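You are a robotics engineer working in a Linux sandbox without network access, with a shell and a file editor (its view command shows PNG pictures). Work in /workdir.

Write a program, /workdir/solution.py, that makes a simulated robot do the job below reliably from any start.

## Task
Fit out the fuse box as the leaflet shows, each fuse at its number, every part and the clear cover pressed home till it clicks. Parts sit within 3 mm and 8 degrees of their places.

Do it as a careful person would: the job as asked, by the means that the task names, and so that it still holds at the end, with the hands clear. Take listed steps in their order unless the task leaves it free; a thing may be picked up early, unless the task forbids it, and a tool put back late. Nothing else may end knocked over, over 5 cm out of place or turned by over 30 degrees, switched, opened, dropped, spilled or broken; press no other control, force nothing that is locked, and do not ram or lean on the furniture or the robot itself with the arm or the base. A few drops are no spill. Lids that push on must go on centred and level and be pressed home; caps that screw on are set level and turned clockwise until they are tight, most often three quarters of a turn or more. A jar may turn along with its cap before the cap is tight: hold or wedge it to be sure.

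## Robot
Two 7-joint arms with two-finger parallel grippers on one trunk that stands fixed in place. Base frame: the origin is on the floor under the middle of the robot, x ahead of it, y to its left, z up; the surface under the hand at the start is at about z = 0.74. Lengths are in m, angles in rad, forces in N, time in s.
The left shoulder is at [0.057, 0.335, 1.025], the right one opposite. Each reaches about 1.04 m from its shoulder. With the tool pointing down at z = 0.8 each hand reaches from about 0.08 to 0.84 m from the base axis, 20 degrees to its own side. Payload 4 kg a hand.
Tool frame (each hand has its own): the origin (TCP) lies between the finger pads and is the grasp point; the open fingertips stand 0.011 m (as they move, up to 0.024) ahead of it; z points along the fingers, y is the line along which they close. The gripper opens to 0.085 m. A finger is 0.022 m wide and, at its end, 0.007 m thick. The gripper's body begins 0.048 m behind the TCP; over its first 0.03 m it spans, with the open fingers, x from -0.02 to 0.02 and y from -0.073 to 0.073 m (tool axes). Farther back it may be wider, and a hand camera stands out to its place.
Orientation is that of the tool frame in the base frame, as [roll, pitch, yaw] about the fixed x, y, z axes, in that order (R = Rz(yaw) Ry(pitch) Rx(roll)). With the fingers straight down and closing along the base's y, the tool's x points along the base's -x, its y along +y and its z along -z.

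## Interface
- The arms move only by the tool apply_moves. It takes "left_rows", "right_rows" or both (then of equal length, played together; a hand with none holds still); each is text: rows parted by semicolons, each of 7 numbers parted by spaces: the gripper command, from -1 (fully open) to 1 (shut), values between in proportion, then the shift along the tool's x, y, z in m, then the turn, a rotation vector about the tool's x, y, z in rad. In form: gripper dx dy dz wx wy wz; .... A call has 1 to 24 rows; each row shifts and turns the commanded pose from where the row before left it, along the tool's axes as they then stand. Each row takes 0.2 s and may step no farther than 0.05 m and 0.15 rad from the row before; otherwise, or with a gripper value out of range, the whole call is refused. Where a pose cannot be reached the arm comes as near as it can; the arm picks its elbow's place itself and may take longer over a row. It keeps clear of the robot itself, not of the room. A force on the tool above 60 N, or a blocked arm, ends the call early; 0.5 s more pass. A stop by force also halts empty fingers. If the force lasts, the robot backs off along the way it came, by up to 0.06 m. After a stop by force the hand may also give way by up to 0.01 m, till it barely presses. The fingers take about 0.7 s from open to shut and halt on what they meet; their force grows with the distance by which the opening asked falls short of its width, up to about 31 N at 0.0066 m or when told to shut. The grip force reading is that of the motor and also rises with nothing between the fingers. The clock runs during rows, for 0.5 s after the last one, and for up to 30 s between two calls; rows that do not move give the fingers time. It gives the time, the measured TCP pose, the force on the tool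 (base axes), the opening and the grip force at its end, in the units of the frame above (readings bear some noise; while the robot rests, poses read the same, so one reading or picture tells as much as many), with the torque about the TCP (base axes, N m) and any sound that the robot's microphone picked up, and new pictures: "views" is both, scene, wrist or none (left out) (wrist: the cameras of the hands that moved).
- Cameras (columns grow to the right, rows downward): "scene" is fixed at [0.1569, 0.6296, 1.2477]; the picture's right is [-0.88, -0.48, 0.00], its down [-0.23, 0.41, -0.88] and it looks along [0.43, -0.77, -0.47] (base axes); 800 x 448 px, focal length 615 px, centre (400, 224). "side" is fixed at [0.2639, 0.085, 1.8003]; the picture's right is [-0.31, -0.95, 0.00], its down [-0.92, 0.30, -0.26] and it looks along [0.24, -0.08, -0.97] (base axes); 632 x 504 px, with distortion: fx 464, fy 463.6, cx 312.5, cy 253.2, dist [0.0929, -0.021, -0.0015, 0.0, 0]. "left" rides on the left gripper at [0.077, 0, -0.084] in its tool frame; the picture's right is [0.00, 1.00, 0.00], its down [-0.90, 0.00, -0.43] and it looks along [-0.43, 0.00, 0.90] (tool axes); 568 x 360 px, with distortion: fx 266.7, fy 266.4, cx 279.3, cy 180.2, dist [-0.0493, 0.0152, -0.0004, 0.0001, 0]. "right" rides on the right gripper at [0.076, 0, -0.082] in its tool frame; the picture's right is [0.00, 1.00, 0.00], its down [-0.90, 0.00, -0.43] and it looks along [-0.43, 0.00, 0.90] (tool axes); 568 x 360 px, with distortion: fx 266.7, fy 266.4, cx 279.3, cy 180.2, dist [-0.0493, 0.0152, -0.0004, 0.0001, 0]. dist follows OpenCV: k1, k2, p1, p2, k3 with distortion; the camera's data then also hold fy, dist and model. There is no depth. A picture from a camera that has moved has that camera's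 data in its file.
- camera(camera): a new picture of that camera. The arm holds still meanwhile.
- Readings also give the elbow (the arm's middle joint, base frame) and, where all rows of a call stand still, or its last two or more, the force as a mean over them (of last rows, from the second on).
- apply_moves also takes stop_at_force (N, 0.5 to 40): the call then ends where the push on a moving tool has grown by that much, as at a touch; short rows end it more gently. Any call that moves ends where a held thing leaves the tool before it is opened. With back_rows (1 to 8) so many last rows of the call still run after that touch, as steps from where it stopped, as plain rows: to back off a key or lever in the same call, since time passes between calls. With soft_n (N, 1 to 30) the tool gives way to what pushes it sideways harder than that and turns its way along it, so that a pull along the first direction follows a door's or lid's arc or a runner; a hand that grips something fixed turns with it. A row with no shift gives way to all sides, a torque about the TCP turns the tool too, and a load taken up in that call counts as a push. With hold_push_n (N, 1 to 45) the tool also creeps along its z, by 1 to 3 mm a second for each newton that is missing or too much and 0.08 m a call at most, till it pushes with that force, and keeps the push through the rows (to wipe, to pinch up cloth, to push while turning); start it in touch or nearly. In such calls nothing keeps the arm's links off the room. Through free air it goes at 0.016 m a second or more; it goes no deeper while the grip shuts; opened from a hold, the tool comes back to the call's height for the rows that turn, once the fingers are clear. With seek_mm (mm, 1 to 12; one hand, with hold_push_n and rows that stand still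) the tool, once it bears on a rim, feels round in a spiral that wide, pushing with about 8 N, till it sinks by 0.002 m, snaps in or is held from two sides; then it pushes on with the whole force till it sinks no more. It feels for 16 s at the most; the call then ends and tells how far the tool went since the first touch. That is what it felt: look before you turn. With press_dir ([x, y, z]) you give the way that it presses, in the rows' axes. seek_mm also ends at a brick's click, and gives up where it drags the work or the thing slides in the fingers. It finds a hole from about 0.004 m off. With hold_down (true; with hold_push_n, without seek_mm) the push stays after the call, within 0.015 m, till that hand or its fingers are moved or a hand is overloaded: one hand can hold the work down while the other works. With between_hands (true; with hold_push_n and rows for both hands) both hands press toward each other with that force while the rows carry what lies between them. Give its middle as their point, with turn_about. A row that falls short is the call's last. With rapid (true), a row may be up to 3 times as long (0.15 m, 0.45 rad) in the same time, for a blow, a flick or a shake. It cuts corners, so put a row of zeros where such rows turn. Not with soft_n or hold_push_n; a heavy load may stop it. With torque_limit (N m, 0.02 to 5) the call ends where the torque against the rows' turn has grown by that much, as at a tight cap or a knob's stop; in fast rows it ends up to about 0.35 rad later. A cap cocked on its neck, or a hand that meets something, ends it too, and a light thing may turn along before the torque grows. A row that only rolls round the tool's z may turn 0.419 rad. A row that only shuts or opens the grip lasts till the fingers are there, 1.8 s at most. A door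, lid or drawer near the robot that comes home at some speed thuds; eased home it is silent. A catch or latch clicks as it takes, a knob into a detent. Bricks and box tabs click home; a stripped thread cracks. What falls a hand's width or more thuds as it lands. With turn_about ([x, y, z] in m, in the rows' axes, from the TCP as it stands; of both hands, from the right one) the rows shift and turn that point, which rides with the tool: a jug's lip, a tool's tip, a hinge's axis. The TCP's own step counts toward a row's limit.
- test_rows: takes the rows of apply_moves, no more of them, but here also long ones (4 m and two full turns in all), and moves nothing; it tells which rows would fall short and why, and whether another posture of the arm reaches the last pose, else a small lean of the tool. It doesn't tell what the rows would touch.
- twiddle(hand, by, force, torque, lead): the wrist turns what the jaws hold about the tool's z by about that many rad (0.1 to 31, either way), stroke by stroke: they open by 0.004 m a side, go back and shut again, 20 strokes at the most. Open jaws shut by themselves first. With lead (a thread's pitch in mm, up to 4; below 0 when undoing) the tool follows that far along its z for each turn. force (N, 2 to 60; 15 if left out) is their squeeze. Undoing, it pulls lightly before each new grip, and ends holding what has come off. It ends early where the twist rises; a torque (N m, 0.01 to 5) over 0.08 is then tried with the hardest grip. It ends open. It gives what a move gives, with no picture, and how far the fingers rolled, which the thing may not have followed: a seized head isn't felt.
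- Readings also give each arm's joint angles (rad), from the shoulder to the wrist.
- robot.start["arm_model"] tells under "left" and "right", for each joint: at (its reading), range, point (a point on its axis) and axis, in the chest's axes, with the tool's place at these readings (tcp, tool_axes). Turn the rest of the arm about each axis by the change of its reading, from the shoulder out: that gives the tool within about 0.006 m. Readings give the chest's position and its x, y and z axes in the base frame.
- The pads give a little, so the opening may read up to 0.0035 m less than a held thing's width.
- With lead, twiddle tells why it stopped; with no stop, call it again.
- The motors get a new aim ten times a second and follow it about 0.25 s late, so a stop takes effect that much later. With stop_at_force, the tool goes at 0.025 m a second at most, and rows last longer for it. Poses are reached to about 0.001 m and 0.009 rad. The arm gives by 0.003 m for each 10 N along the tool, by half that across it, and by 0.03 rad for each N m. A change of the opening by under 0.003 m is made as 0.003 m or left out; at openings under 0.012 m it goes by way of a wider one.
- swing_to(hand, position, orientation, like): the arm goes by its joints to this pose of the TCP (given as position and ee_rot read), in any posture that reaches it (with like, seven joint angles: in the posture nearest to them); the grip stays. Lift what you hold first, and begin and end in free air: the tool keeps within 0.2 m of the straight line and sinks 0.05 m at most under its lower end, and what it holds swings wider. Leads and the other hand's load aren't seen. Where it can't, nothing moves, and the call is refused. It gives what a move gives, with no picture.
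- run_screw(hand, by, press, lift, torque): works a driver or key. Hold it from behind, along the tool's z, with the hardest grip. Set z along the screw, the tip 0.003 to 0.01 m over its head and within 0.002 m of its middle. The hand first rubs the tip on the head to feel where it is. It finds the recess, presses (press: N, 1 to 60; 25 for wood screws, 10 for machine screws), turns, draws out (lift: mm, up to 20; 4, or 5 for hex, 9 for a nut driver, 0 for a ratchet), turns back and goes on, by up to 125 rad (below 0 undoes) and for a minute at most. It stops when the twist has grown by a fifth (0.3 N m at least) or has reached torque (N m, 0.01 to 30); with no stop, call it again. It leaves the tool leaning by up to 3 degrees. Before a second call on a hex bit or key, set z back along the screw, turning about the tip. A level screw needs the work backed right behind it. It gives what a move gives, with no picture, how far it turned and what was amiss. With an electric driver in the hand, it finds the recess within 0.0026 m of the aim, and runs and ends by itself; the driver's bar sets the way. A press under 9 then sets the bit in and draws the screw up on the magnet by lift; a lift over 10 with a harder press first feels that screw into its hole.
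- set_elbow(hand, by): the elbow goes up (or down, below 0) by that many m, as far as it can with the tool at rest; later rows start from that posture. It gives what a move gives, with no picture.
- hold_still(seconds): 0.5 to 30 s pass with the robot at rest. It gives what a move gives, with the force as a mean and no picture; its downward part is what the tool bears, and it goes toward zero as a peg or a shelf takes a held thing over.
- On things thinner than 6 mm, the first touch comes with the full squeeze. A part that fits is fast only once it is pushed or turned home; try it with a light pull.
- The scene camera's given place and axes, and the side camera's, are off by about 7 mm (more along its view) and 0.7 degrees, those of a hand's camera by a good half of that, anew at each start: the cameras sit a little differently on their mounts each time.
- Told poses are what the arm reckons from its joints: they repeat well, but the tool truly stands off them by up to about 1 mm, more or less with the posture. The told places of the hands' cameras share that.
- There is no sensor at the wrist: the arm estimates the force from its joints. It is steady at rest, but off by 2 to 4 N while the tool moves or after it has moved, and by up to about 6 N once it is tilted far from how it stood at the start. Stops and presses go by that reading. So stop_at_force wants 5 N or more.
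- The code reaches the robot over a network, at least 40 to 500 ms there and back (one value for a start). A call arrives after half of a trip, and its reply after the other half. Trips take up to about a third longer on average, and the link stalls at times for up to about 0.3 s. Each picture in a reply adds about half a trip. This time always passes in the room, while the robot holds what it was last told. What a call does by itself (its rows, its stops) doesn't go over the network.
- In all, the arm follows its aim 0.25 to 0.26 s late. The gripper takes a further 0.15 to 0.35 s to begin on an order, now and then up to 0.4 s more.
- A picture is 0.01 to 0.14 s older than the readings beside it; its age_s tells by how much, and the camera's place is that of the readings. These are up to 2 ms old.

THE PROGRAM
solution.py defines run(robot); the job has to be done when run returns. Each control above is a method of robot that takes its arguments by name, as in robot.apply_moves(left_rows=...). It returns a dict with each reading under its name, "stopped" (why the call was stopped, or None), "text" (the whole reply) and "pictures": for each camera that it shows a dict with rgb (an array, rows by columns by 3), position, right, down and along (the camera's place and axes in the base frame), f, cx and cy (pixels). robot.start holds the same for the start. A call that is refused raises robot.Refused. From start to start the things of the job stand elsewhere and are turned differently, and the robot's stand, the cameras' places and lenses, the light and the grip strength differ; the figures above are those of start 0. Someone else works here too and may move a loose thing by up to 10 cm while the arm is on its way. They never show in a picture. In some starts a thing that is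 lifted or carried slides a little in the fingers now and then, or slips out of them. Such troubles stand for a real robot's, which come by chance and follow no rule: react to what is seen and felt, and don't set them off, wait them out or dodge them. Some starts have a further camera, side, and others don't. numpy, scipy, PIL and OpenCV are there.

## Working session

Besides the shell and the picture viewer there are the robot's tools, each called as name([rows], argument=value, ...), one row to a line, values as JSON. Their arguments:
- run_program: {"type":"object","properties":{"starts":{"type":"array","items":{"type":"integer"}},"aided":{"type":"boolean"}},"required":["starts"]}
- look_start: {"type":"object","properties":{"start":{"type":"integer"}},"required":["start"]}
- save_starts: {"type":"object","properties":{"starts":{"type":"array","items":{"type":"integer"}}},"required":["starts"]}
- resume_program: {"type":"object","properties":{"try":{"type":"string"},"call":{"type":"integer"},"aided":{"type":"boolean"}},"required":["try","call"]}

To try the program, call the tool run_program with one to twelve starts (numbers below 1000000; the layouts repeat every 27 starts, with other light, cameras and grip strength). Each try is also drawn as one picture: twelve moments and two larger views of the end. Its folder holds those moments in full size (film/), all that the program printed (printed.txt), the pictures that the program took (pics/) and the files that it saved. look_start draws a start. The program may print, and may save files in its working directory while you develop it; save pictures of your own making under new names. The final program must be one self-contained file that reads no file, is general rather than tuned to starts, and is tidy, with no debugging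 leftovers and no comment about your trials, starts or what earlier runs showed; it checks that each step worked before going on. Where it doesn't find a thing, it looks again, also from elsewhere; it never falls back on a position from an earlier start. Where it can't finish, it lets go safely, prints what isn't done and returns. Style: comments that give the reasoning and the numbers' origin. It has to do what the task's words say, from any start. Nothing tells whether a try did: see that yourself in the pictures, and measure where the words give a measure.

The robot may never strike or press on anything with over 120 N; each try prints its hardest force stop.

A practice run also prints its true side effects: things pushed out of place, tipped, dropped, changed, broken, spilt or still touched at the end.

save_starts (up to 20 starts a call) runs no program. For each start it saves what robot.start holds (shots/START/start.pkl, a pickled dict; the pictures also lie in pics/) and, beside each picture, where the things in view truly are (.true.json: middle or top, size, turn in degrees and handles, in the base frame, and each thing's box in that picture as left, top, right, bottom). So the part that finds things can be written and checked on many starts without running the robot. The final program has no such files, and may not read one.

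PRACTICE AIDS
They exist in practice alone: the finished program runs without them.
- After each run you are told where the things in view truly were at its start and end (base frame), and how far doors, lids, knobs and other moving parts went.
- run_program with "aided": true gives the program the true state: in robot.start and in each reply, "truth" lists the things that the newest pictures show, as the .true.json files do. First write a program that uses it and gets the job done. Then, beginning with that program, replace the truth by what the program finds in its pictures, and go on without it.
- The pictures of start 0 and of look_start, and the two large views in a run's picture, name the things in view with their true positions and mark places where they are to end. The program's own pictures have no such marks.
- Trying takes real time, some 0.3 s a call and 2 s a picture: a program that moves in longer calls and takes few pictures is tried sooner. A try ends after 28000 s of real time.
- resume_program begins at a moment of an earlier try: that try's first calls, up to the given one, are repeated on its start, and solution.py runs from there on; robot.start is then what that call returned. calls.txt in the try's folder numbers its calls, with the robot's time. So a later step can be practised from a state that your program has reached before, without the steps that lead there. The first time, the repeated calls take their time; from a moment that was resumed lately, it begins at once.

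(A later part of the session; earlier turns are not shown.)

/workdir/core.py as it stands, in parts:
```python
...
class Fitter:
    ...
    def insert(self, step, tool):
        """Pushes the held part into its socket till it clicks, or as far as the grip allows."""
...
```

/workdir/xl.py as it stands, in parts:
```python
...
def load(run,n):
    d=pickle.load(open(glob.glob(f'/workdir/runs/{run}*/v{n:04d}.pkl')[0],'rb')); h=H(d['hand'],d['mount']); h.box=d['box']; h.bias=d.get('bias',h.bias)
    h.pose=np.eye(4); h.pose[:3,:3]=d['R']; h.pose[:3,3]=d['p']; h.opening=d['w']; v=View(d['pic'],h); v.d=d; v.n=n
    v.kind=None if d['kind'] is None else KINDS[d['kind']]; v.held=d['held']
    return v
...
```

run_program(starts=[312,313,314,315,316,317,318,319,320,321,322,323])

```text
start 312: the program ran to its end; ended at 1374 s after 936 calls; force stops 0; side effects: none; picture: runs/051_start312/film.png
truly, at the start (base frame, m): green thirty amp fuse middle [0.667, 0.322, 0.749], turned -176.0 degrees; blue fifteen amp fuse middle [0.487, 0.183, 0.743], turned 143.0 degrees; red ten amp fuse middle [0.628, 0.119, 0.743], turned -47.0 degrees; orange five amp fuse middle [0.64, 0.376, 0.743], turned -108.0 degrees; yellow twenty amp fuse middle [0.546, 0.14, 0.743], turned -153.0 degrees; red ten amp fuse middle [0.36, 0.195, 0.743], turned 147.0 degrees; purple three amp fuse middle [0.639, 0.211, 0.743], turned 58.0 degrees; blue fifteen amp fuse middle [0.754, 0.293, 0.743], turned -30.0 degrees; black relay middle [0.45, -0.217, 0.747], turned -44.0 degrees; white relay middle [0.746, -0.182, 0.747], turned -97.0 degrees; white relay middle [0.4, -0.359, 0.747], turned 121.0 degrees; black relay middle [0.492, -0.062, 0.747], turned 5.0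 degrees; round flasher middle [0.506, 0.041, 0.754], turned -127.0 degrees; brown diode middle [0.594, -0.257, 0.749], turned 70.0 degrees; blue igniter middle [0.477, -0.391, 0.752], turned -84.0 degrees; clear fuse cover middle [0.737, 0.162, 0.753], turned 64.0 degrees
truly, at the end (base frame, m): green thirty amp fuse middle [0.597, 0.038, 0.775], turned -90.0 degrees; blue fifteen amp fuse middle [0.598, 0.022, 0.775], turned -90.0 degrees; red ten amp fuse middle [0.597, 0.006, 0.775], turned -90.0 degrees; orange five amp fuse middle [0.598, -0.01, 0.775], turned -90.0 degrees; yellow twenty amp fuse middle [0.597, -0.026, 0.775], turned -90.0 degrees; red ten amp fuse middle [0.597, -0.042, 0.775], turned -90.0 degrees; purple three amp fuse middle [0.598, -0.058, 0.775], turned -90.0 degrees; blue fifteen amp fuse middle [0.597, -0.074, 0.775], turned -90.0 degrees; black relay middle [0.665, 0.038, 0.781], turned -90.0 degrees; white relay middle [0.665, -0.034, 0.781], turned -90.0 degrees; white relay middle [0.665, 0.002, 0.782], turned -90.0 degrees; black relay middle [0.665, -0.07, 0.781], turned -90.0 degrees; round flasher middle [0.665, -0.112, 0.786], turned -91.0 degrees; brown diode middle [0.597, -0.116, 0.778], turned 90.0 degrees; blue igniter middle [0.633, -0.164, 0.79], turned -90.0 degrees; clear fuse cover middle [0.597, -0.018, 0.778], turned -90.0 degrees
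green 30 A fuse: the fingers did not close on it as planned
All parts are fitted and have clicked home.

start 313: the program ran to its end; ended at 1466 s after 941 calls; force stops 0; side effects: none; picture: runs/051_start313/film.png
truly, at the start (base frame, m): green thirty amp fuse middle [0.631, 0.217, 0.743], turned -156.0 degrees; blue fifteen amp fuse middle [0.489, 0.066, 0.743], turned -58.0 degrees; red ten amp fuse middle [0.519, -0.023, 0.743], turned 8.0 degrees; orange five amp fuse middle [0.404, 0.239, 0.743], turned 137.0 degrees; yellow twenty amp fuse middle [0.578, 0.12, 0.757], turned -90.0 degrees; red ten amp fuse middle [0.39, 0.195, 0.743], turned 22.0 degrees; purple three amp fuse middle [0.648, 0.18, 0.743], turned 61.0 degrees; blue fifteen amp fuse middle [0.741, 0.321, 0.743], turned 119.0 degrees; black relay middle [0.437, -0.298, 0.747], turned 14.0 degrees; white relay middle [0.521, -0.135, 0.747], turned -56.0 degrees; white relay middle [0.515, -0.526, 0.747], turned 13.0 degrees; black relay middle [0.72, -0.334, 0.747], turned 24.0 degrees; round flasher middle [0.731, -0.505, 0.754], turned 97.0 degrees; brown diode middle [0.596, -0.604, 0.745], turned -91.0 degrees; blue igniter middle [0.469, -0.238, 0.752], turned 76.0 degrees; clear fuse cover middle [0.731, 0.163, 0.753], turned -94.0 degrees
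truly, at the end (base frame, m): green thirty amp fuse middle [0.597, -0.012, 0.775], turned -90.0 degrees; blue fifteen amp fuse middle [0.597, -0.028, 0.775], turned 90.0 degrees; red ten amp fuse middle [0.597, -0.044, 0.775], turned -90.0 degrees; orange five amp fuse middle [0.597, -0.06, 0.775], turned -90.0 degrees; yellow twenty amp fuse middle [0.597, -0.076, 0.775], turned 90.0 degrees; red ten amp fuse middle [0.597, -0.092, 0.775], turned -90.0 degrees; purple three amp fuse middle [0.597, -0.108, 0.775], turned -90.0 degrees; blue fifteen amp fuse middle [0.597, -0.124, 0.775], turned -90.0 degrees; black relay middle [0.665, -0.012, 0.781], turned -90.0 degrees; white relay middle [0.665, -0.084, 0.781], turned -90.0 degrees; white relay middle [0.665, -0.048, 0.781], turned -90.0 degrees; black relay middle [0.665, -0.12, 0.781], turned -90.0 degrees; round flasher middle [0.665, -0.162, 0.786], turned -89.0 degrees; brown diode middle [0.597, -0.166, 0.778], turned -90.0 degrees; blue igniter middle [0.633, -0.214, 0.79], turned -90.0 degrees; clear fuse cover middle [0.597, -0.068, 0.778], turned -90.0 degrees
white relay: it slipped out of the fingers
blue 15 A fuse: it slipped out of the fingers
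All parts are fitted and have clicked home.

start 314: the program ran to its end; ended at 1649 s after 1073 calls; force stops 0; side effects: none; picture: runs/051_start314/film.png
truly, at the start (base frame, m): green thirty amp fuse middle [0.628, 0.2, 0.757], turned -90.0 degrees; blue fifteen amp fuse middle [0.569, 0.17, 0.743], turned 136.0 degrees; red ten amp fuse middle [0.705, 0.151, 0.743], turned -12.0 degrees; orange five amp fuse middle [0.415, 0.307, 0.743], turned -112.0 degrees; yellow twenty amp fuse middle [0.449, 0.076, 0.743], turned 29.0 degrees; red ten amp fuse middle [0.461, 0.163, 0.743], turned 97.0 degrees; purple three amp fuse middle [0.628, 0.16, 0.757], turned -90.0 degrees; blue fifteen amp fuse middle [0.697, 0.194, 0.743], turned -156.0 degrees; black relay middle [0.469, -0.06, 0.747], turned -112.0 degrees; white relay middle [0.445, -0.454, 0.747], turned -30.0 degrees; white relay middle [0.686, -0.223, 0.747], turned 97.0 degrees; black relay middle [0.366, -0.515, 0.747], turned -142.0 degrees; round flasher middle [0.727, -0.392, 0.754], turned 138.0 degrees; brown diode middle [0.435, -0.158, 0.745], turned -122.0 degrees; blue igniter middle [0.576, -0.351, 0.752], turned -4.0 degrees; clear fuse cover middle [0.845, 0.157, 0.753], turned 34.0 degrees
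truly, at the end (base frame, m): green thirty amp fuse middle [0.547, -0.012, 0.775], turned 90.0 degrees; blue fifteen amp fuse middle [0.547, -0.028, 0.775], turned -90.0 degrees; red ten amp fuse middle [0.546, -0.092, 0.775], turned -90.0 degrees; orange five amp fuse middle [0.547, -0.06, 0.775], turned -90.0 degrees; yellow twenty amp fuse middle [0.547, -0.076, 0.775], turned -90.0 degrees; red ten amp fuse middle [0.548, -0.044, 0.775], turned -90.0 degrees; blue fifteen amp fuse middle [0.547, -0.124, 0.775], turned -90.0 degrees; black relay middle [0.615, -0.12, 0.781], turned -90.0 degrees; white relay middle [0.615, -0.048, 0.781], turned -90.0 degrees; white relay middle [0.615, -0.084, 0.781], turned -90.0 degrees; black relay middle [0.615, -0.012, 0.781], turned -90.0 degrees; round flasher middle [0.615, -0.162, 0.786], turned -90.0 degrees; brown diode middle [0.546, -0.166, 0.778], turned -90.0 degrees; blue igniter middle [0.583, -0.214, 0.79], turned -90.0 degrees; clear fuse cover middle [0.547, -0.068, 0.778], turned -90.0 degrees
white relay: it slipped out of the fingers
white relay: it slipped out of the fingers
diode: it slipped out of the fingers
diode: it did not click home
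green 30 A fuse: it slipped out of the fingers
All parts are fitted and have clicked home.

start 315: the program ran to its end; ended at 1608 s after 965 calls; force stops 0; side effects: none; picture: runs/051_start315/film.png
truly, at the start (base frame, m): green thirty amp fuse middle [0.636, 0.177, 0.743], turned 178.0 degrees; blue fifteen amp fuse middle [0.439, 0.105, 0.743], turned -70.0 degrees; red ten amp fuse middle [0.705, 0.123, 0.743], turned 73.0 degrees; orange five amp fuse middle [0.458, 0.153, 0.743], turned -9.0 degrees; yellow twenty amp fuse middle [0.445, -0.008, 0.743], turned 68.0 degrees; red ten amp fuse middle [0.578, 0.25, 0.757], turned -90.0 degrees; purple three amp fuse middle [0.525, 0.172, 0.743], turned -152.0 degrees; blue fifteen amp fuse middle [0.678, 0.29, 0.757], turned -90.0 degrees; black relay middle [0.595, -0.565, 0.747], turned 175.0 degrees; white relay middle [0.761, -0.129, 0.747], turned 142.0 degrees; white relay middle [0.794, -0.316, 0.747], turned -173.0 degrees; black relay middle [0.583, -0.247, 0.747], turned -147.0 degrees; round flasher middle [0.518, 0.011, 0.754], turned 33.0 degrees; brown diode middle [0.724, -0.309, 0.745], turned -87.0 degrees; blue igniter middle [0.464, -0.15, 0.752], turned 18.0 degrees; clear fuse cover middle [0.771, 0.067, 0.753], turned -107.0 degrees
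truly, at the end (base frame, m): green thirty amp fuse middle [0.597, 0.038, 0.775], turned -90.0 degrees; blue fifteen amp fuse middle [0.597, 0.022, 0.775], turned -90.0 degrees; red ten amp fuse middle [0.597, 0.006, 0.775], turned -90.0 degrees; orange five amp fuse middle [0.597, -0.01, 0.775], turned -90.0 degrees; yellow twenty amp fuse middle [0.597, -0.026, 0.775], turned -90.0 degrees; purple three amp fuse middle [0.597, -0.058, 0.775], turned -90.0 degrees; blue fifteen amp fuse middle [0.597, -0.074, 0.775], turned 90.0 degrees; black relay middle [0.665, 0.038, 0.781], turned -90.0 degrees; white relay middle [0.665, -0.034, 0.781], turned -90.0 degrees; white relay middle [0.665, 0.002, 0.781], turned -90.0 degrees; black relay middle [0.665, -0.07, 0.781], turned -90.0 degrees; round flasher middle [0.665, -0.112, 0.786], turned -90.0 degrees; brown diode middle [0.596, -0.116, 0.778], turned -90.0 degrees; blue igniter middle [0.633, -0.164, 0.79], turned -90.0 degrees; clear fuse cover middle [0.597, -0.018, 0.778], turned 90.0 degrees
black relay: the fingers did not close on it as planned
All parts are fitted and have clicked home.

start 316: the program ran to its end; ended at 1528 s after 951 calls; force stops 0; side effects: none; picture: runs/051_start316/film.png
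truly, at the start (base frame, m): green thirty amp fuse middle [0.689, 0.324, 0.743], turned 105.0 degrees; blue fifteen amp fuse middle [0.528, 0.26, 0.757], turned -90.0 degrees; red ten amp fuse middle [0.702, 0.161, 0.743], turned 66.0 degrees; orange five amp fuse middle [0.356, 0.303, 0.743], turned -172.0 degrees; yellow twenty amp fuse middle [0.372, 0.087, 0.743], turned -118.0 degrees; red ten amp fuse middle [0.41, 0.235, 0.743], turned 140.0 degrees; purple three amp fuse middle [0.687, 0.245, 0.743], turned 62.0 degrees; blue fifteen amp fuse middle [0.679, 0.378, 0.743], turned 161.0 degrees; black relay middle [0.593, -0.295, 0.747], turned 91.0 degrees; white relay middle [0.448, -0.277, 0.747], turned 177.0 degrees; white relay middle [0.735, -0.213, 0.747], turned 77.0 degrees; black relay middle [0.433, -0.414, 0.747], turned -64.0 degrees; round flasher middle [0.349, -0.316, 0.754], turned 61.0 degrees; brown diode middle [0.377, -0.081, 0.745], turned -172.0 degrees; blue igniter middle [0.775, -0.303, 0.752], turned -174.0 degrees; clear fuse cover middle [0.787, 0.278, 0.753], turned -161.0 degrees
truly, at the end (base frame, m): green thirty amp fuse middle [0.547, 0.088, 0.775], turned -90.0 degrees; blue fifteen amp fuse middle [0.547, 0.072, 0.775], turned -90.0 degrees; red ten amp fuse middle [0.546, 0.056, 0.775], turned -90.0 degrees; orange five amp fuse middle [0.548, 0.04, 0.775], turned -90.0 degrees; yellow twenty amp fuse middle [0.547, 0.024, 0.775], turned -90.0 degrees; red ten amp fuse middle [0.547, 0.008, 0.775], turned -90.0 degrees; purple three amp fuse middle [0.546, -0.008, 0.775], turned -90.0 degrees; blue fifteen amp fuse middle [0.546, -0.024, 0.775], turned -90.0 degrees; black relay middle [0.615, -0.02, 0.781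], turned -90.0 degrees; white relay middle [0.615, 0.052, 0.781], turned -90.0 degrees; white relay middle [0.615, 0.016, 0.781], turned -90.0 degrees; black relay middle [0.615, 0.088, 0.781], turned -90.0 degrees; round flasher middle [0.615, -0.062, 0.786], turned -91.0 degrees; brown diode middle [0.547, -0.066, 0.778], turned -90.0 degrees; blue igniter middle [0.583, -0.114, 0.79], turned -90.0 degrees; clear fuse cover middle [0.547, 0.032, 0.778], turned 90.0 degrees
white relay: it does not lie as was thought
cover: it slipped out of the fingers
All parts are fitted and have clicked home.

start 317: the program ran to its end; ended at 2359 s after 1368 calls; force stops 0; side effects: none; picture: runs/051_start317/film.png
truly, at the start (base frame, m): green thirty amp fuse middle [0.678, 0.3, 0.757], turned -90.0 degrees; blue fifteen amp fuse middle [0.467, 0.28, 0.743], turned 64.0 degrees; red ten amp fuse middle [0.749, 0.166, 0.743], turned 23.0 degrees; orange five amp fuse middle [0.524, 0.298, 0.743], turned -75.0 degrees; yellow twenty amp fuse middle [0.441, 0.175, 0.743], turned -55.0 degrees; red ten amp fuse middle [0.415, 0.305, 0.743], turned 10.0 degrees; purple three amp fuse middle [0.631, 0.344, 0.743], turned 171.0 degrees; blue fifteen amp fuse middle [0.592, 0.451, 0.743], turned 113.0 degrees; black relay middle [0.753, -0.109, 0.747], turned 109.0 degrees; white relay middle [0.742, -0.385, 0.747], turned 114.0 degrees; white relay middle [0.602, -0.21, 0.747], turned -48.0 degrees; black relay middle [0.455, -0.454, 0.747], turned 162.0 degrees; round flasher middle [0.705, -0.221, 0.757], turned -32.0 degrees; brown diode middle [0.432, -0.099, 0.745], turned -113.0 degrees; blue igniter middle [0.474, -0.248, 0.752], turned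 -83.0 degrees; clear fuse cover middle [0.767, 0.291, 0.753], turned 94.0 degrees
truly, at the end (base frame, m): green thirty amp fuse middle [0.597, 0.088, 0.775], turned 90.0 degrees; blue fifteen amp fuse middle [0.653, 0.069, 0.774], turned -85.0 degrees; red ten amp fuse middle [0.597, 0.056, 0.775], turned -90.0 degrees; orange five amp fuse middle [0.597, 0.04, 0.775], turned -90.0 degrees; yellow twenty amp fuse middle [0.597, 0.024, 0.775], turned -90.0 degrees; red ten amp fuse middle [0.597, 0.008, 0.775], turned -90.0 degrees; purple three amp fuse middle [0.597, -0.008, 0.775], turned -90.0 degrees; blue fifteen amp fuse middle [0.592, 0.451, 0.743], turned 113.0 degrees; black relay middle [0.665, -0.02, 0.782], turned -90.0 degrees; white relay middle [0.665, 0.052, 0.781], turned -90.0 degrees; white relay middle [0.665, 0.016, 0.781], turned -90.0 degrees; black relay middle [0.665, 0.088, 0.781], turned -90.0 degrees; round flasher middle [0.665, -0.062, 0.786], turned -88.0 degrees; brown diode middle [0.597, -0.066, 0.778], turned -90.0 degrees; blue igniter middle [0.633, -0.114, 0.79], turned -90.0 degrees; clear fuse cover middle [0.767, 0.291, 0.753], turned 94.0 degrees
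blue 15 A fuse: it slipped out of the fingers
blue 15 A fuse: it did not click home
blue 15 A fuse: no hand can get at it
blue 15 A fuse: no hand can get at it
blue 15 A fuse: no hand can get at it
blue 15 A fuse: no hand can get at it
blue 15 A fuse: no hand can get at it
blue 15 A fuse: no hand can get at it
blue 15 A fuse: no hand can get at it
blue 15 A fuse: no hand can get at it
blue 15 A fuse: no hand can get at it
blue 15 A fuse: no hand can get at it
blue 15 A fuse: no hand can get at it
blue 15 A fuse: no hand can get at it
blue 15 A fuse: no hand can get at it
blue 15 A fuse: no hand can get at it
blue 15 A fuse: no hand can get at it
blue 15 A fuse: no hand can get at it
blue 15 A fuse: no hand can get at it
blue 15 A fuse: no hand can get at it
blue 15 A fuse: no hand can get at it
blue 15 A fuse: no hand can get at it
blue 15 A fuse: no hand can get at it
blue 15 A fuse: no hand can get at it
blue 15 A fuse: no hand can get at it
blue 15 A fuse: no hand can get at it
blue 15 A fuse: no hand can get at it
blue 15 A fuse: no hand can get at it
blue 15 A fuse: no hand can get at it
blue 15 A fuse: no hand can get at it
blue 15 A fuse: no hand can get at it
blue 15 A fuse: no hand can get at it
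blue 15 A fuse: no hand can get at it
blue 15 A fuse: no hand can get at it
blue 15 A fuse: no hand can get at it
blue 15 A fuse: no hand can get at it
blue 15 A fuse: no hand can get at it
blue 15 A fuse: no hand can get at it
blue 15 A fuse: no hand can get at it
blue 15 A fuse: no hand can get at it
Not fitted: blue 15 A fuse, blue 15 A fuse, cover.

start 318: the program ran to its end; ended at 1417 s after 934 calls; force stops 0; side effects: none; picture: runs/051_start318/film.png
truly, at the start (base frame, m): green thirty amp fuse middle [0.628, 0.25, 0.757], turned -90.0 degrees; blue fifteen amp fuse middle [0.391, 0.224, 0.743], turned -26.0 degrees; red ten amp fuse middle [0.702, 0.124, 0.743], turned 167.0 degrees; orange five amp fuse middle [0.583, 0.387, 0.743], turned 153.0 degrees; yellow twenty amp fuse middle [0.593, 0.142, 0.743], turned -28.0 degrees; red ten amp fuse middle [0.418, 0.285, 0.743], turned -119.0 degrees; purple three amp fuse middle [0.628, 0.21, 0.757], turned -90.0 degrees; blue fifteen amp fuse middle [0.675, 0.275, 0.743], turned 161.0 degrees; black relay middle [0.582, -0.262, 0.747], turned 79.0 degrees; white relay middle [0.424, -0.151, 0.747], turned -48.0 degrees; white relay middle [0.513, -0.258, 0.747], turned -11.0 degrees; black relay middle [0.698, -0.305, 0.747], turned 96.0 degrees; round flasher middle [0.721, -0.097, 0.754], turned -95.0 degrees; brown diode middle [0.374, -0.413, 0.745], turned -149.0 degrees; blue igniter middle [0.609, -0.503, 0.755], turned -90.0 degrees; clear fuse cover middle [0.825, 0.23, 0.753], turned 162.0 degrees
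truly, at the end (base frame, m): green thirty amp fuse middle [0.547, 0.038, 0.775], turned 90.0 degrees; blue fifteen amp fuse middle [0.548, 0.022, 0.775], turned -90.0 degrees; red ten amp fuse middle [0.547, 0.006, 0.775], turned -90.0 degrees; orange five amp fuse middle [0.547, -0.01, 0.775], turned -90.0 degrees; yellow twenty amp fuse middle [0.547, -0.026, 0.775], turned -90.0 degrees; red ten amp fuse middle [0.547, -0.042, 0.775], turned -90.0 degrees; purple three amp fuse middle [0.547, -0.058, 0.775], turned 90.0 degrees; blue fifteen amp fuse middle [0.547, -0.074, 0.775], turned -90.0 degrees; black relay middle [0.615, 0.038, 0.781], turned -90.0 degrees; white relay middle [0.615, -0.034, 0.781], turned -90.0 degrees; white relay middle [0.615, 0.002, 0.781], turned -90.0 degrees; black relay middle [0.615, -0.07, 0.781], turned -90.0 degrees; round flasher middle [0.615, -0.112, 0.786], turned -93.0 degrees; brown diode middle [0.547, -0.116, 0.778], turned -90.0 degrees; blue igniter middle [0.583, -0.164, 0.79], turned -90.0 degrees; clear fuse cover middle [0.547, -0.018, 0.778], turned 90.0 degrees
All parts are fitted and have clicked home.

start 319: the program ran to its end; ended at 1598 s after 976 calls; force stops 0; side effects: none; picture: runs/051_start319/film.png
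truly, at the start (base frame, m): green thirty amp fuse middle [0.573, 0.276, 0.743], turned -84.0 degrees; blue fifteen amp fuse middle [0.465, 0.212, 0.743], turned 33.0 degrees; red ten amp fuse middle [0.592, 0.133, 0.743], turned 47.0 degrees; orange five amp fuse middle [0.41, 0.281, 0.743], turned 166.0 degrees; yellow twenty amp fuse middle [0.507, 0.14, 0.746], turned 175.0 degrees; red ten amp fuse middle [0.528, 0.25, 0.757], turned -90.0 degrees; purple three amp fuse middle [0.721, 0.235, 0.743], turned -39.0 degrees; blue fifteen amp fuse middle [0.543, 0.344, 0.743], turned -31.0 degrees; black relay middle [0.84, -0.248, 0.747], turned 75.0 degrees; white relay middle [0.699, -0.293, 0.747], turned -10.0 degrees; white relay middle [0.745, -0.339, 0.747], turned -87.0 degrees; black relay middle [0.455, -0.215, 0.747], turned 175.0 degrees; round flasher middle [0.534, -0.542, 0.754], turned 89.0 degrees; brown diode middle [0.519, -0.565, 0.745], turned -82.0 degrees; blue igniter middle [0.418, -0.468, 0.752], turned -133.0 degrees; clear fuse cover middle [0.716, 0.131, 0.753], turned -92.0 degrees
truly, at the end (base frame, m): green thirty amp fuse middle [0.547, 0.038, 0.775], turned -90.0 degrees; blue fifteen amp fuse middle [0.547, 0.022, 0.775], turned -90.0 degrees; red ten amp fuse middle [0.547, 0.006, 0.775], turned -90.0 degrees; orange five amp fuse middle [0.548, -0.01, 0.775], turned -90.0 degrees; yellow twenty amp fuse middle [0.547, -0.026, 0.775], turned -90.0 degrees; red ten amp fuse middle [0.547, -0.042, 0.775], turned -90.0 degrees; purple three amp fuse middle [0.547, -0.058, 0.775], turned -90.0 degrees; blue fifteen amp fuse middle [0.547, -0.074, 0.775], turned -90.0 degrees; black relay middle [0.615, -0.07, 0.781],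 turned -90.0 degrees; white relay middle [0.615, 0.002, 0.781], turned -90.0 degrees; white relay middle [0.615, -0.034, 0.781], turned -90.0 degrees; black relay middle [0.615, 0.038, 0.781], turned -90.0 degrees; round flasher middle [0.615, -0.112, 0.786], turned 88.0 degrees; brown diode middle [0.546, -0.116, 0.778], turned -90.0 degrees; blue igniter middle [0.583, -0.164, 0.79], turned -90.0 degrees; clear fuse cover middle [0.547, -0.018, 0.778], turned -90.0 degrees
black relay: it does not lie as was thought
cover: no hand can get at it
All parts are fitted and have clicked home.

start 320: the program ran to its end; ended at 1637 s after 1032 calls; force stops 0; side effects: none; picture: runs/051_start320/film.png
truly, at the start (base frame, m): green thirty amp fuse middle [0.705, 0.207, 0.743], turned 85.0 degrees; blue fifteen amp fuse middle [0.404, 0.095, 0.743], turned -130.0 degrees; red ten amp fuse middle [0.719, 0.056, 0.743], turned -54.0 degrees; orange five amp fuse middle [0.616, 0.406, 0.743], turned -144.0 degrees; yellow twenty amp fuse middle [0.543, 0.187, 0.759], turned -26.0 degrees; red ten amp fuse middle [0.485, 0.242, 0.743], turned 14.0 degrees; purple three amp fuse middle [0.744, 0.175, 0.743], turned 97.0 degrees; blue fifteen amp fuse middle [0.606, 0.356, 0.743], turned -108.0 degrees; black relay middle [0.446, -0.123, 0.747], turned -66.0 degrees; white relay middle [0.763, -0.393, 0.747], turned 94.0 degrees; white relay middle [0.732, -0.192, 0.747], turned 83.0 degrees; black relay middle [0.372, -0.24, 0.747], turned -87.0 degrees; round flasher middle [0.58, -0.507, 0.754], turned -157.0 degrees; brown diode middle [0.668, -0.218, 0.752], turned 64.0 degrees; blue igniter middle [0.712, -0.299, 0.752], turned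 75.0 degrees; clear fuse cover middle [0.693, 0.12, 0.753], turned -172.0 degrees
truly, at the end (base frame, m): green thirty amp fuse middle [0.548, 0.038, 0.775], turned -90.0 degrees; blue fifteen amp fuse middle [0.547, 0.022, 0.775], turned -90.0 degrees; red ten amp fuse middle [0.547, 0.006, 0.775], turned -90.0 degrees; yellow twenty amp fuse middle [0.547, -0.026, 0.775], turned 90.0 degrees; red ten amp fuse middle [0.548, -0.042, 0.775], turned -90.0 degrees; purple three amp fuse middle [0.547, -0.058, 0.775], turned -90.0 degrees; black relay middle [0.615, -0.07, 0.781], turned -90.0 degrees; white relay middle [0.615, 0.002, 0.781], turned -90.0 degrees; white relay middle [0.615, -0.034, 0.781], turned -90.0 degrees; black relay middle [0.615, 0.038, 0.781], turned -90.0 degrees; round flasher middle [0.615, -0.112, 0.786], turned -90.0 degrees; brown diode middle [0.547, -0.116, 0.778], turned -90.0 degrees; blue igniter middle [0.583, -0.164, 0.79], turned -90.0 degrees; clear fuse cover middle [0.547, -0.018, 0.778], turned 90.0 degrees; medium dark gear middle [0.535, 0.855, 0.748], turned -90.0 degrees
white relay: it slipped out of the fingers
cover: it slipped out of the fingers
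All parts are fitted and have clicked home.

start 321: the program ran to its end; ended at 1757 s after 1137 calls; force stops 0; side effects: none; picture: runs/051_start321/film.png
truly, at the start (base frame, m): green thirty amp fuse middle [0.678, 0.3, 0.757], turned -90.0 degrees; blue fifteen amp fuse middle [0.444, 0.209, 0.743], turned -124.0 degrees; red ten amp fuse middle [0.651, 0.17, 0.743], turned -153.0 degrees; orange five amp fuse middle [0.474, 0.394, 0.743], turned -23.0 degrees; yellow twenty amp fuse middle [0.438, 0.108, 0.743], turned 163.0 degrees; red ten amp fuse middle [0.617, 0.206, 0.743], turned 52.0 degrees; purple three amp fuse middle [0.529, 0.145, 0.743], turned -21.0 degrees; blue fifteen amp fuse middle [0.678, 0.34, 0.757], turned -90.0 degrees; black relay middle [0.779, -0.057, 0.747], turned -66.0 degrees; white relay middle [0.507, -0.132, 0.747], turned -4.0 degrees; white relay middle [0.791, -0.321, 0.747], turned -150.0 degrees; black relay middle [0.453, -0.34, 0.747], turned 151.0 degrees; round flasher middle [0.629, -0.258, 0.754], turned -17.0 degrees; brown diode middle [0.769, -0.129, 0.745], turned 132.0 degrees; blue igniter middle [0.488, -0.195, 0.752], turned 127.0 degrees; clear fuse cover middle [0.788, 0.119, 0.753], turned -89.0 degrees
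truly, at the end (base frame, m): green thirty amp fuse middle [0.598, 0.088, 0.775], turned -90.0 degrees; blue fifteen amp fuse middle [0.597, 0.072, 0.775], turned -90.0 degrees; red ten amp fuse middle [0.597, 0.056, 0.775], turned -90.0 degrees; orange five amp fuse middle [0.597, 0.04, 0.775], turned -90.0 degrees; yellow twenty amp fuse middle [0.598, 0.024, 0.775], turned -90.0 degrees; red ten amp fuse middle [0.597, 0.008, 0.775], turned -90.0 degrees; purple three amp fuse middle [0.597, -0.008, 0.775], turned -90.0 degrees; blue fifteen amp fuse middle [0.596, -0.024, 0.775], turned 90.0 degrees; black relay middle [0.665, -0.02, 0.781], turned -90.0 degrees; white relay middle [0.665, 0.052, 0.781], turned -90.0 degrees; white relay middle [0.665, 0.016, 0.781], turned -90.0 degrees; black relay middle [0.665, 0.088, 0.781], turned -90.0 degrees; round flasher middle [0.665, -0.062, 0.786], turned -89.0 degrees; brown diode middle [0.596, -0.066, 0.778], turned -90.0 degrees; blue igniter middle [0.633, -0.114, 0.79], turned -90.0 degrees; clear fuse cover middle [0.597, 0.032, 0.778], turned -90.0 degrees
black relay: it slipped out of the fingers
black relay: it did not click home
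igniter: it slipped out of the fingers
igniter: it slipped out of the fingers
red 10 A fuse: the fingers did not close on it as planned
purple 3 A fuse: it slipped out of the fingers
blue 15 A fuse: the fingers did not close on it as planned
blue 15 A fuse: it has shifted in the fingers
All parts are fitted and have clicked home.

start 322: the program ran to its end; ended at 1699 s after 972 calls; force stops 0; side effects: none; picture: runs/051_start322/film.png
truly, at the start (base frame, m): green thirty amp fuse middle [0.628, 0.25, 0.757], turned -90.0 degrees; blue fifteen amp fuse middle [0.477, 0.193, 0.743], turned 169.0 degrees; red ten amp fuse middle [0.686, 0.209, 0.743], turned 83.0 degrees; orange five amp fuse middle [0.443, 0.245, 0.743], turned 160.0 degrees; yellow twenty amp fuse middle [0.733, 0.089, 0.743], turned 161.0 degrees; red ten amp fuse middle [0.463, 0.127, 0.743], turned 112.0 degrees; purple three amp fuse middle [0.628, 0.21, 0.757], turned -90.0 degrees; blue fifteen amp fuse middle [0.723, 0.367, 0.743], turned -30.0 degrees; black relay middle [0.573, -0.462, 0.747], turned 148.0 degrees; white relay middle [0.423, -0.141, 0.747], turned -50.0 degrees; white relay middle [0.686, -0.309, 0.747], turned 85.0 degrees; black relay middle [0.44, -0.192, 0.747], turned -14.0 degrees; round flasher middle [0.708, -0.463, 0.754], turned -57.0 degrees; brown diode middle [0.479, -0.247, 0.745], turned 158.0 degrees; blue igniter middle [0.6, -0.262, 0.755], turned 115.0 degrees; clear fuse cover middle [0.849, 0.183, 0.753], turned 114.0 degrees
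truly, at the end (base frame, m): green thirty amp fuse middle [0.547, 0.038, 0.775], turned 90.0 degrees; blue fifteen amp fuse middle [0.547, 0.022, 0.775], turned -90.0 degrees; red ten amp fuse middle [0.547, -0.042, 0.775], turned -90.0 degrees; orange five amp fuse middle [0.548, -0.01, 0.775], turned -90.0 degrees; yellow twenty amp fuse middle [0.547, -0.026, 0.775], turned -90.0 degrees; red ten amp fuse middle [0.546, 0.006, 0.775], turned -90.0 degrees; purple three amp fuse middle [0.547, -0.058, 0.775], turned -90.0 degrees; blue fifteen amp fuse middle [0.547, -0.074, 0.775], turned -90.0 degrees; black relay middle [0.615, 0.038, 0.781], turned -90.0 degrees; white relay middle [0.615, -0.034, 0.782], turned -90.0 degrees; white relay middle [0.615, 0.002, 0.781], turned -90.0 degrees; black relay middle [0.615, -0.07, 0.781], turned -90.0 degrees; round flasher middle [0.615, -0.112, 0.786], turned -91.0 degrees; brown diode middle [0.546, -0.116, 0.778], turned -90.0 degrees; blue igniter middle [0.583, -0.164, 0.79], turned -90.0 degrees; clear fuse cover middle [0.547, -0.018, 0.778], turned 90.0 degrees
igniter: it slipped out of the fingers
diode: it slipped out of the fingers
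All parts are fitted and have clicked home.

start 323: the program ran to its end; ended at 1825 s after 961 calls; force stops 0; side effects: none; picture: runs/051_start323/film.png
truly, at the start (base frame, m): green thirty amp fuse middle [0.628, 0.4, 0.757], turned -90.0 degrees; blue fifteen amp fuse middle [0.583, 0.288, 0.743], turned 82.0 degrees; red ten amp fuse middle [0.685, 0.331, 0.743], turned 4.0 degrees; orange five amp fuse middle [0.333, 0.336, 0.743], turned 178.0 degrees; yellow twenty amp fuse middle [0.396, 0.245, 0.743], turned 5.0 degrees; red ten amp fuse middle [0.461, 0.425, 0.743], turned 104.0 degrees; purple three amp fuse middle [0.669, 0.399, 0.743], turned 171.0 degrees; blue fifteen amp fuse middle [0.605, 0.474, 0.745], turned -180.0 degrees; black relay middle [0.593, -0.332, 0.747], turned 85.0 degrees; white relay middle [0.442, 0.181, 0.747], turned 122.0 degrees; white relay middle [0.637, -0.118, 0.752], turned 87.0 degrees; black relay middle [0.446, -0.218, 0.747], turned -129.0 degrees; round flasher middle [0.655, -0.39, 0.754], turned -83.0 degrees; brown diode middle [0.683, 0.076, 0.745], turned 37.0 degrees; blue igniter middle [0.546, -0.092, 0.752], turned 106.0 degrees; clear fuse cover middle [0.809, 0.336, 0.753], turned -19.0 degrees
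truly, at the end (base frame, m): green thirty amp fuse middle [0.547, 0.188, 0.775], turned -90.0 degrees; blue fifteen amp fuse middle [0.547, 0.172, 0.775], turned -90.0 degrees; red ten amp fuse middle [0.547, 0.156, 0.775], turned -90.0 degrees; orange five amp fuse middle [0.547, 0.14, 0.775], turned -90.0 degrees; yellow twenty amp fuse middle [0.548, 0.124, 0.775], turned -90.0 degrees; red ten amp fuse middle [0.547, 0.108, 0.775], turned -90.0 degrees; purple three amp fuse middle [0.547, 0.092, 0.775], turned -90.0 degrees; blue fifteen amp fuse middle [0.547, 0.076, 0.775], turned -90.0 degrees; black relay middle [0.615, 0.188, 0.781], turned -90.0 degrees; white relay middle [0.615, 0.116, 0.781], turned -90.0 degrees; white relay middle [0.615, 0.152, 0.781], turned -90.0 degrees; black relay middle [0.615, 0.08, 0.781], turned -90.0 degrees; round flasher middle [0.615, 0.038, 0.786], turned -89.0 degrees; brown diode middle [0.547, 0.034, 0.778], turned -90.0 degrees; blue igniter middle [0.583, -0.014, 0.79], turned -90.0 degrees; clear fuse cover middle [0.547, 0.132, 0.778], turned -90.0 degrees
All parts are fitted and have clicked home.
```

```bash
cd /workdir; cp solution.py old/solution_051.py; ls runs/051_start317/pics | sed -n '1,6p;$p'; ls runs/051_start317/pics | wc -l; f=$(ls runs/051_start317/pics/*.json | grep -v true | tail -1); cat $f | cut -c1-600; echo; sed -n '700,704p' runs/051_start317/calls.txt | cut -c1-200
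cat > tmp/late.py <<'E'
import sys,glob,json,cv2,numpy as np
def cams(run):
    for f in sorted(glob.glob(f'/workdir/runs/{run}/pics/*.json'),key=lambda f:int(f.split('/')[-1].split('_')[0])):
        if 'true' in f or 'scene' in f or 'side' in f: continue
        yield f,json.load(open(f))
def px(c,p):
    R=np.array([c['right'],c['down'],c['along']]); l=R@(np.array(p)-c['position']); return np.array([c['cx'],c['cy']])+c['f']*l[:2]/max(l[2],1e-3),l[2]
def cr(f,u,r,sc):
    im=cv2.imread(f[:-5]+'.png'); im=cv2.copyMakeBorder(im,r,r,r,r,0); u=np.round(u).astype(int)
    im=cv2.resize(im[u[1]:u[1]+2*r,u[0]:u[0]+2*r],None,fx=sc,fy=sc,interpolation=cv2.INTER_CUBIC); im=np.uint8(255*(im/255)**.6)
    cv2.putText(im,f.split('/')[-3][-3:]+' '+f.split('/')[-1][:4],(3,14),0,.5,(0,255,255)); return im
E
```

```text
000_left.json
000_left.png
000_right.json
000_right.png
000_scene.json
000_scene.png
997_left.png
440
{"position": [0.6567, 0.0706, 0.9589], "right": [0.0008, -1.0, 0.0015], "down": [-1.0, -0.0008, 0.0063], "along": [-0.0063, -0.0015, -1.0], "f": 266.7, "cx": 279.3, "cy": 180.2, "fy": 266.4, "dist": [-0.0493, 0.0152, -0.0004, 0.0001, 0], "model": "radial", "age_s": 0.11}

700 1166.5 s apply_moves
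701 1168.4 s apply_moves
702 1169.9 s apply_moves
703 1171.6 s apply_moves
704 1172.7 s apply_moves
```

```bash
cd /workdir && cat > tmp/l1.py <<'E'
import sys; sys.path.insert(0,'/workdir/tmp')
from late import *
ims=[]
for run,p in (('051_start314',(.547,-.068,.78)),('051_start315',(.597,-.018,.78)),('051_start320',(.547,-.018,.78))):
    L=list(cams(run))[-9:]; got=[]
    for f,c in L[::-1]:
        us=[px(c,np.add(p,(0,d,0))) for d in(-.06,0,.06)]
        if all(z>.05 and 4<u[0]<564 and 4<u[1]<356 for u,z in us): got.append((us[1][1],cr(f,us[1][0],80,2)))
    print(run,len(got)); got=[g[1] for g in got[:2]]
    ims+= got+[np.zeros((320,320,3),np.uint8)]*(2-len(got))
L=list(cams('051_start317'))[-3:]
for f,c in L: ims.append(cr(f,px(c,(.653,.069,.774))[0],40,4))
cv2.imwrite('/workdir/tmp/a.png',np.vstack([np.hstack(ims[k:k+3]) for k in (0,3,6)]))
E
python tmp/l1.py; sed -n 50,104p src/d_box.py | grep -n -A14 "^CASE\|^HARDWARE" | head -24
```

```text
051_start314 2
051_start315 3
051_start320 2
44:CASE = Shape.spans(((-31.5, 96), (-167, 80), (-21, -8)))
45-BLOCKS = Shape.spans(*[((x - half[0], x + half[0]), (y - half[1], y + half[1]), (-8, z))
46-                       for (x, y, z), half, _ in SOCKETS if half])
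47-TABLE_TOP = Shape.spans(((-400, 600), (-900, 900), (-90, -31)))
48-TABLE_AREA = Shape.spans(((-345, 600), (-655, 570), (-31, 60)))      # the room over the table, short of its edges
49:HARDWARE = PLATE + CASE + BLOCKS + BOLTS + CABLE
50-# The colours that the box itself shows: the case, what is on it, and the plate's rim round it.
51-LABELS = Shape.spans(*[((x - 4, x + 4), ys, (-9, -8))
52-                       for x, ys in ((-23, (-111, 62)), (45, (-106, 71)), (4, (-155, -137)))])
53-RIM = Shape.spans(*[(xs, (-192, 108), (-31, -21)) for xs in ((-39, -31), (95, 111))],
54-                  *[((-39, 111), ys, (-31, -21)) for ys in ((-192, -166), (79, 108))])
55-BOX_LOOKS = [(CASE, ["black"]), (BLOCKS + BOLTS + CABLE, NEUTRAL), (RIM, ["blue", "black", "grey"])]
```

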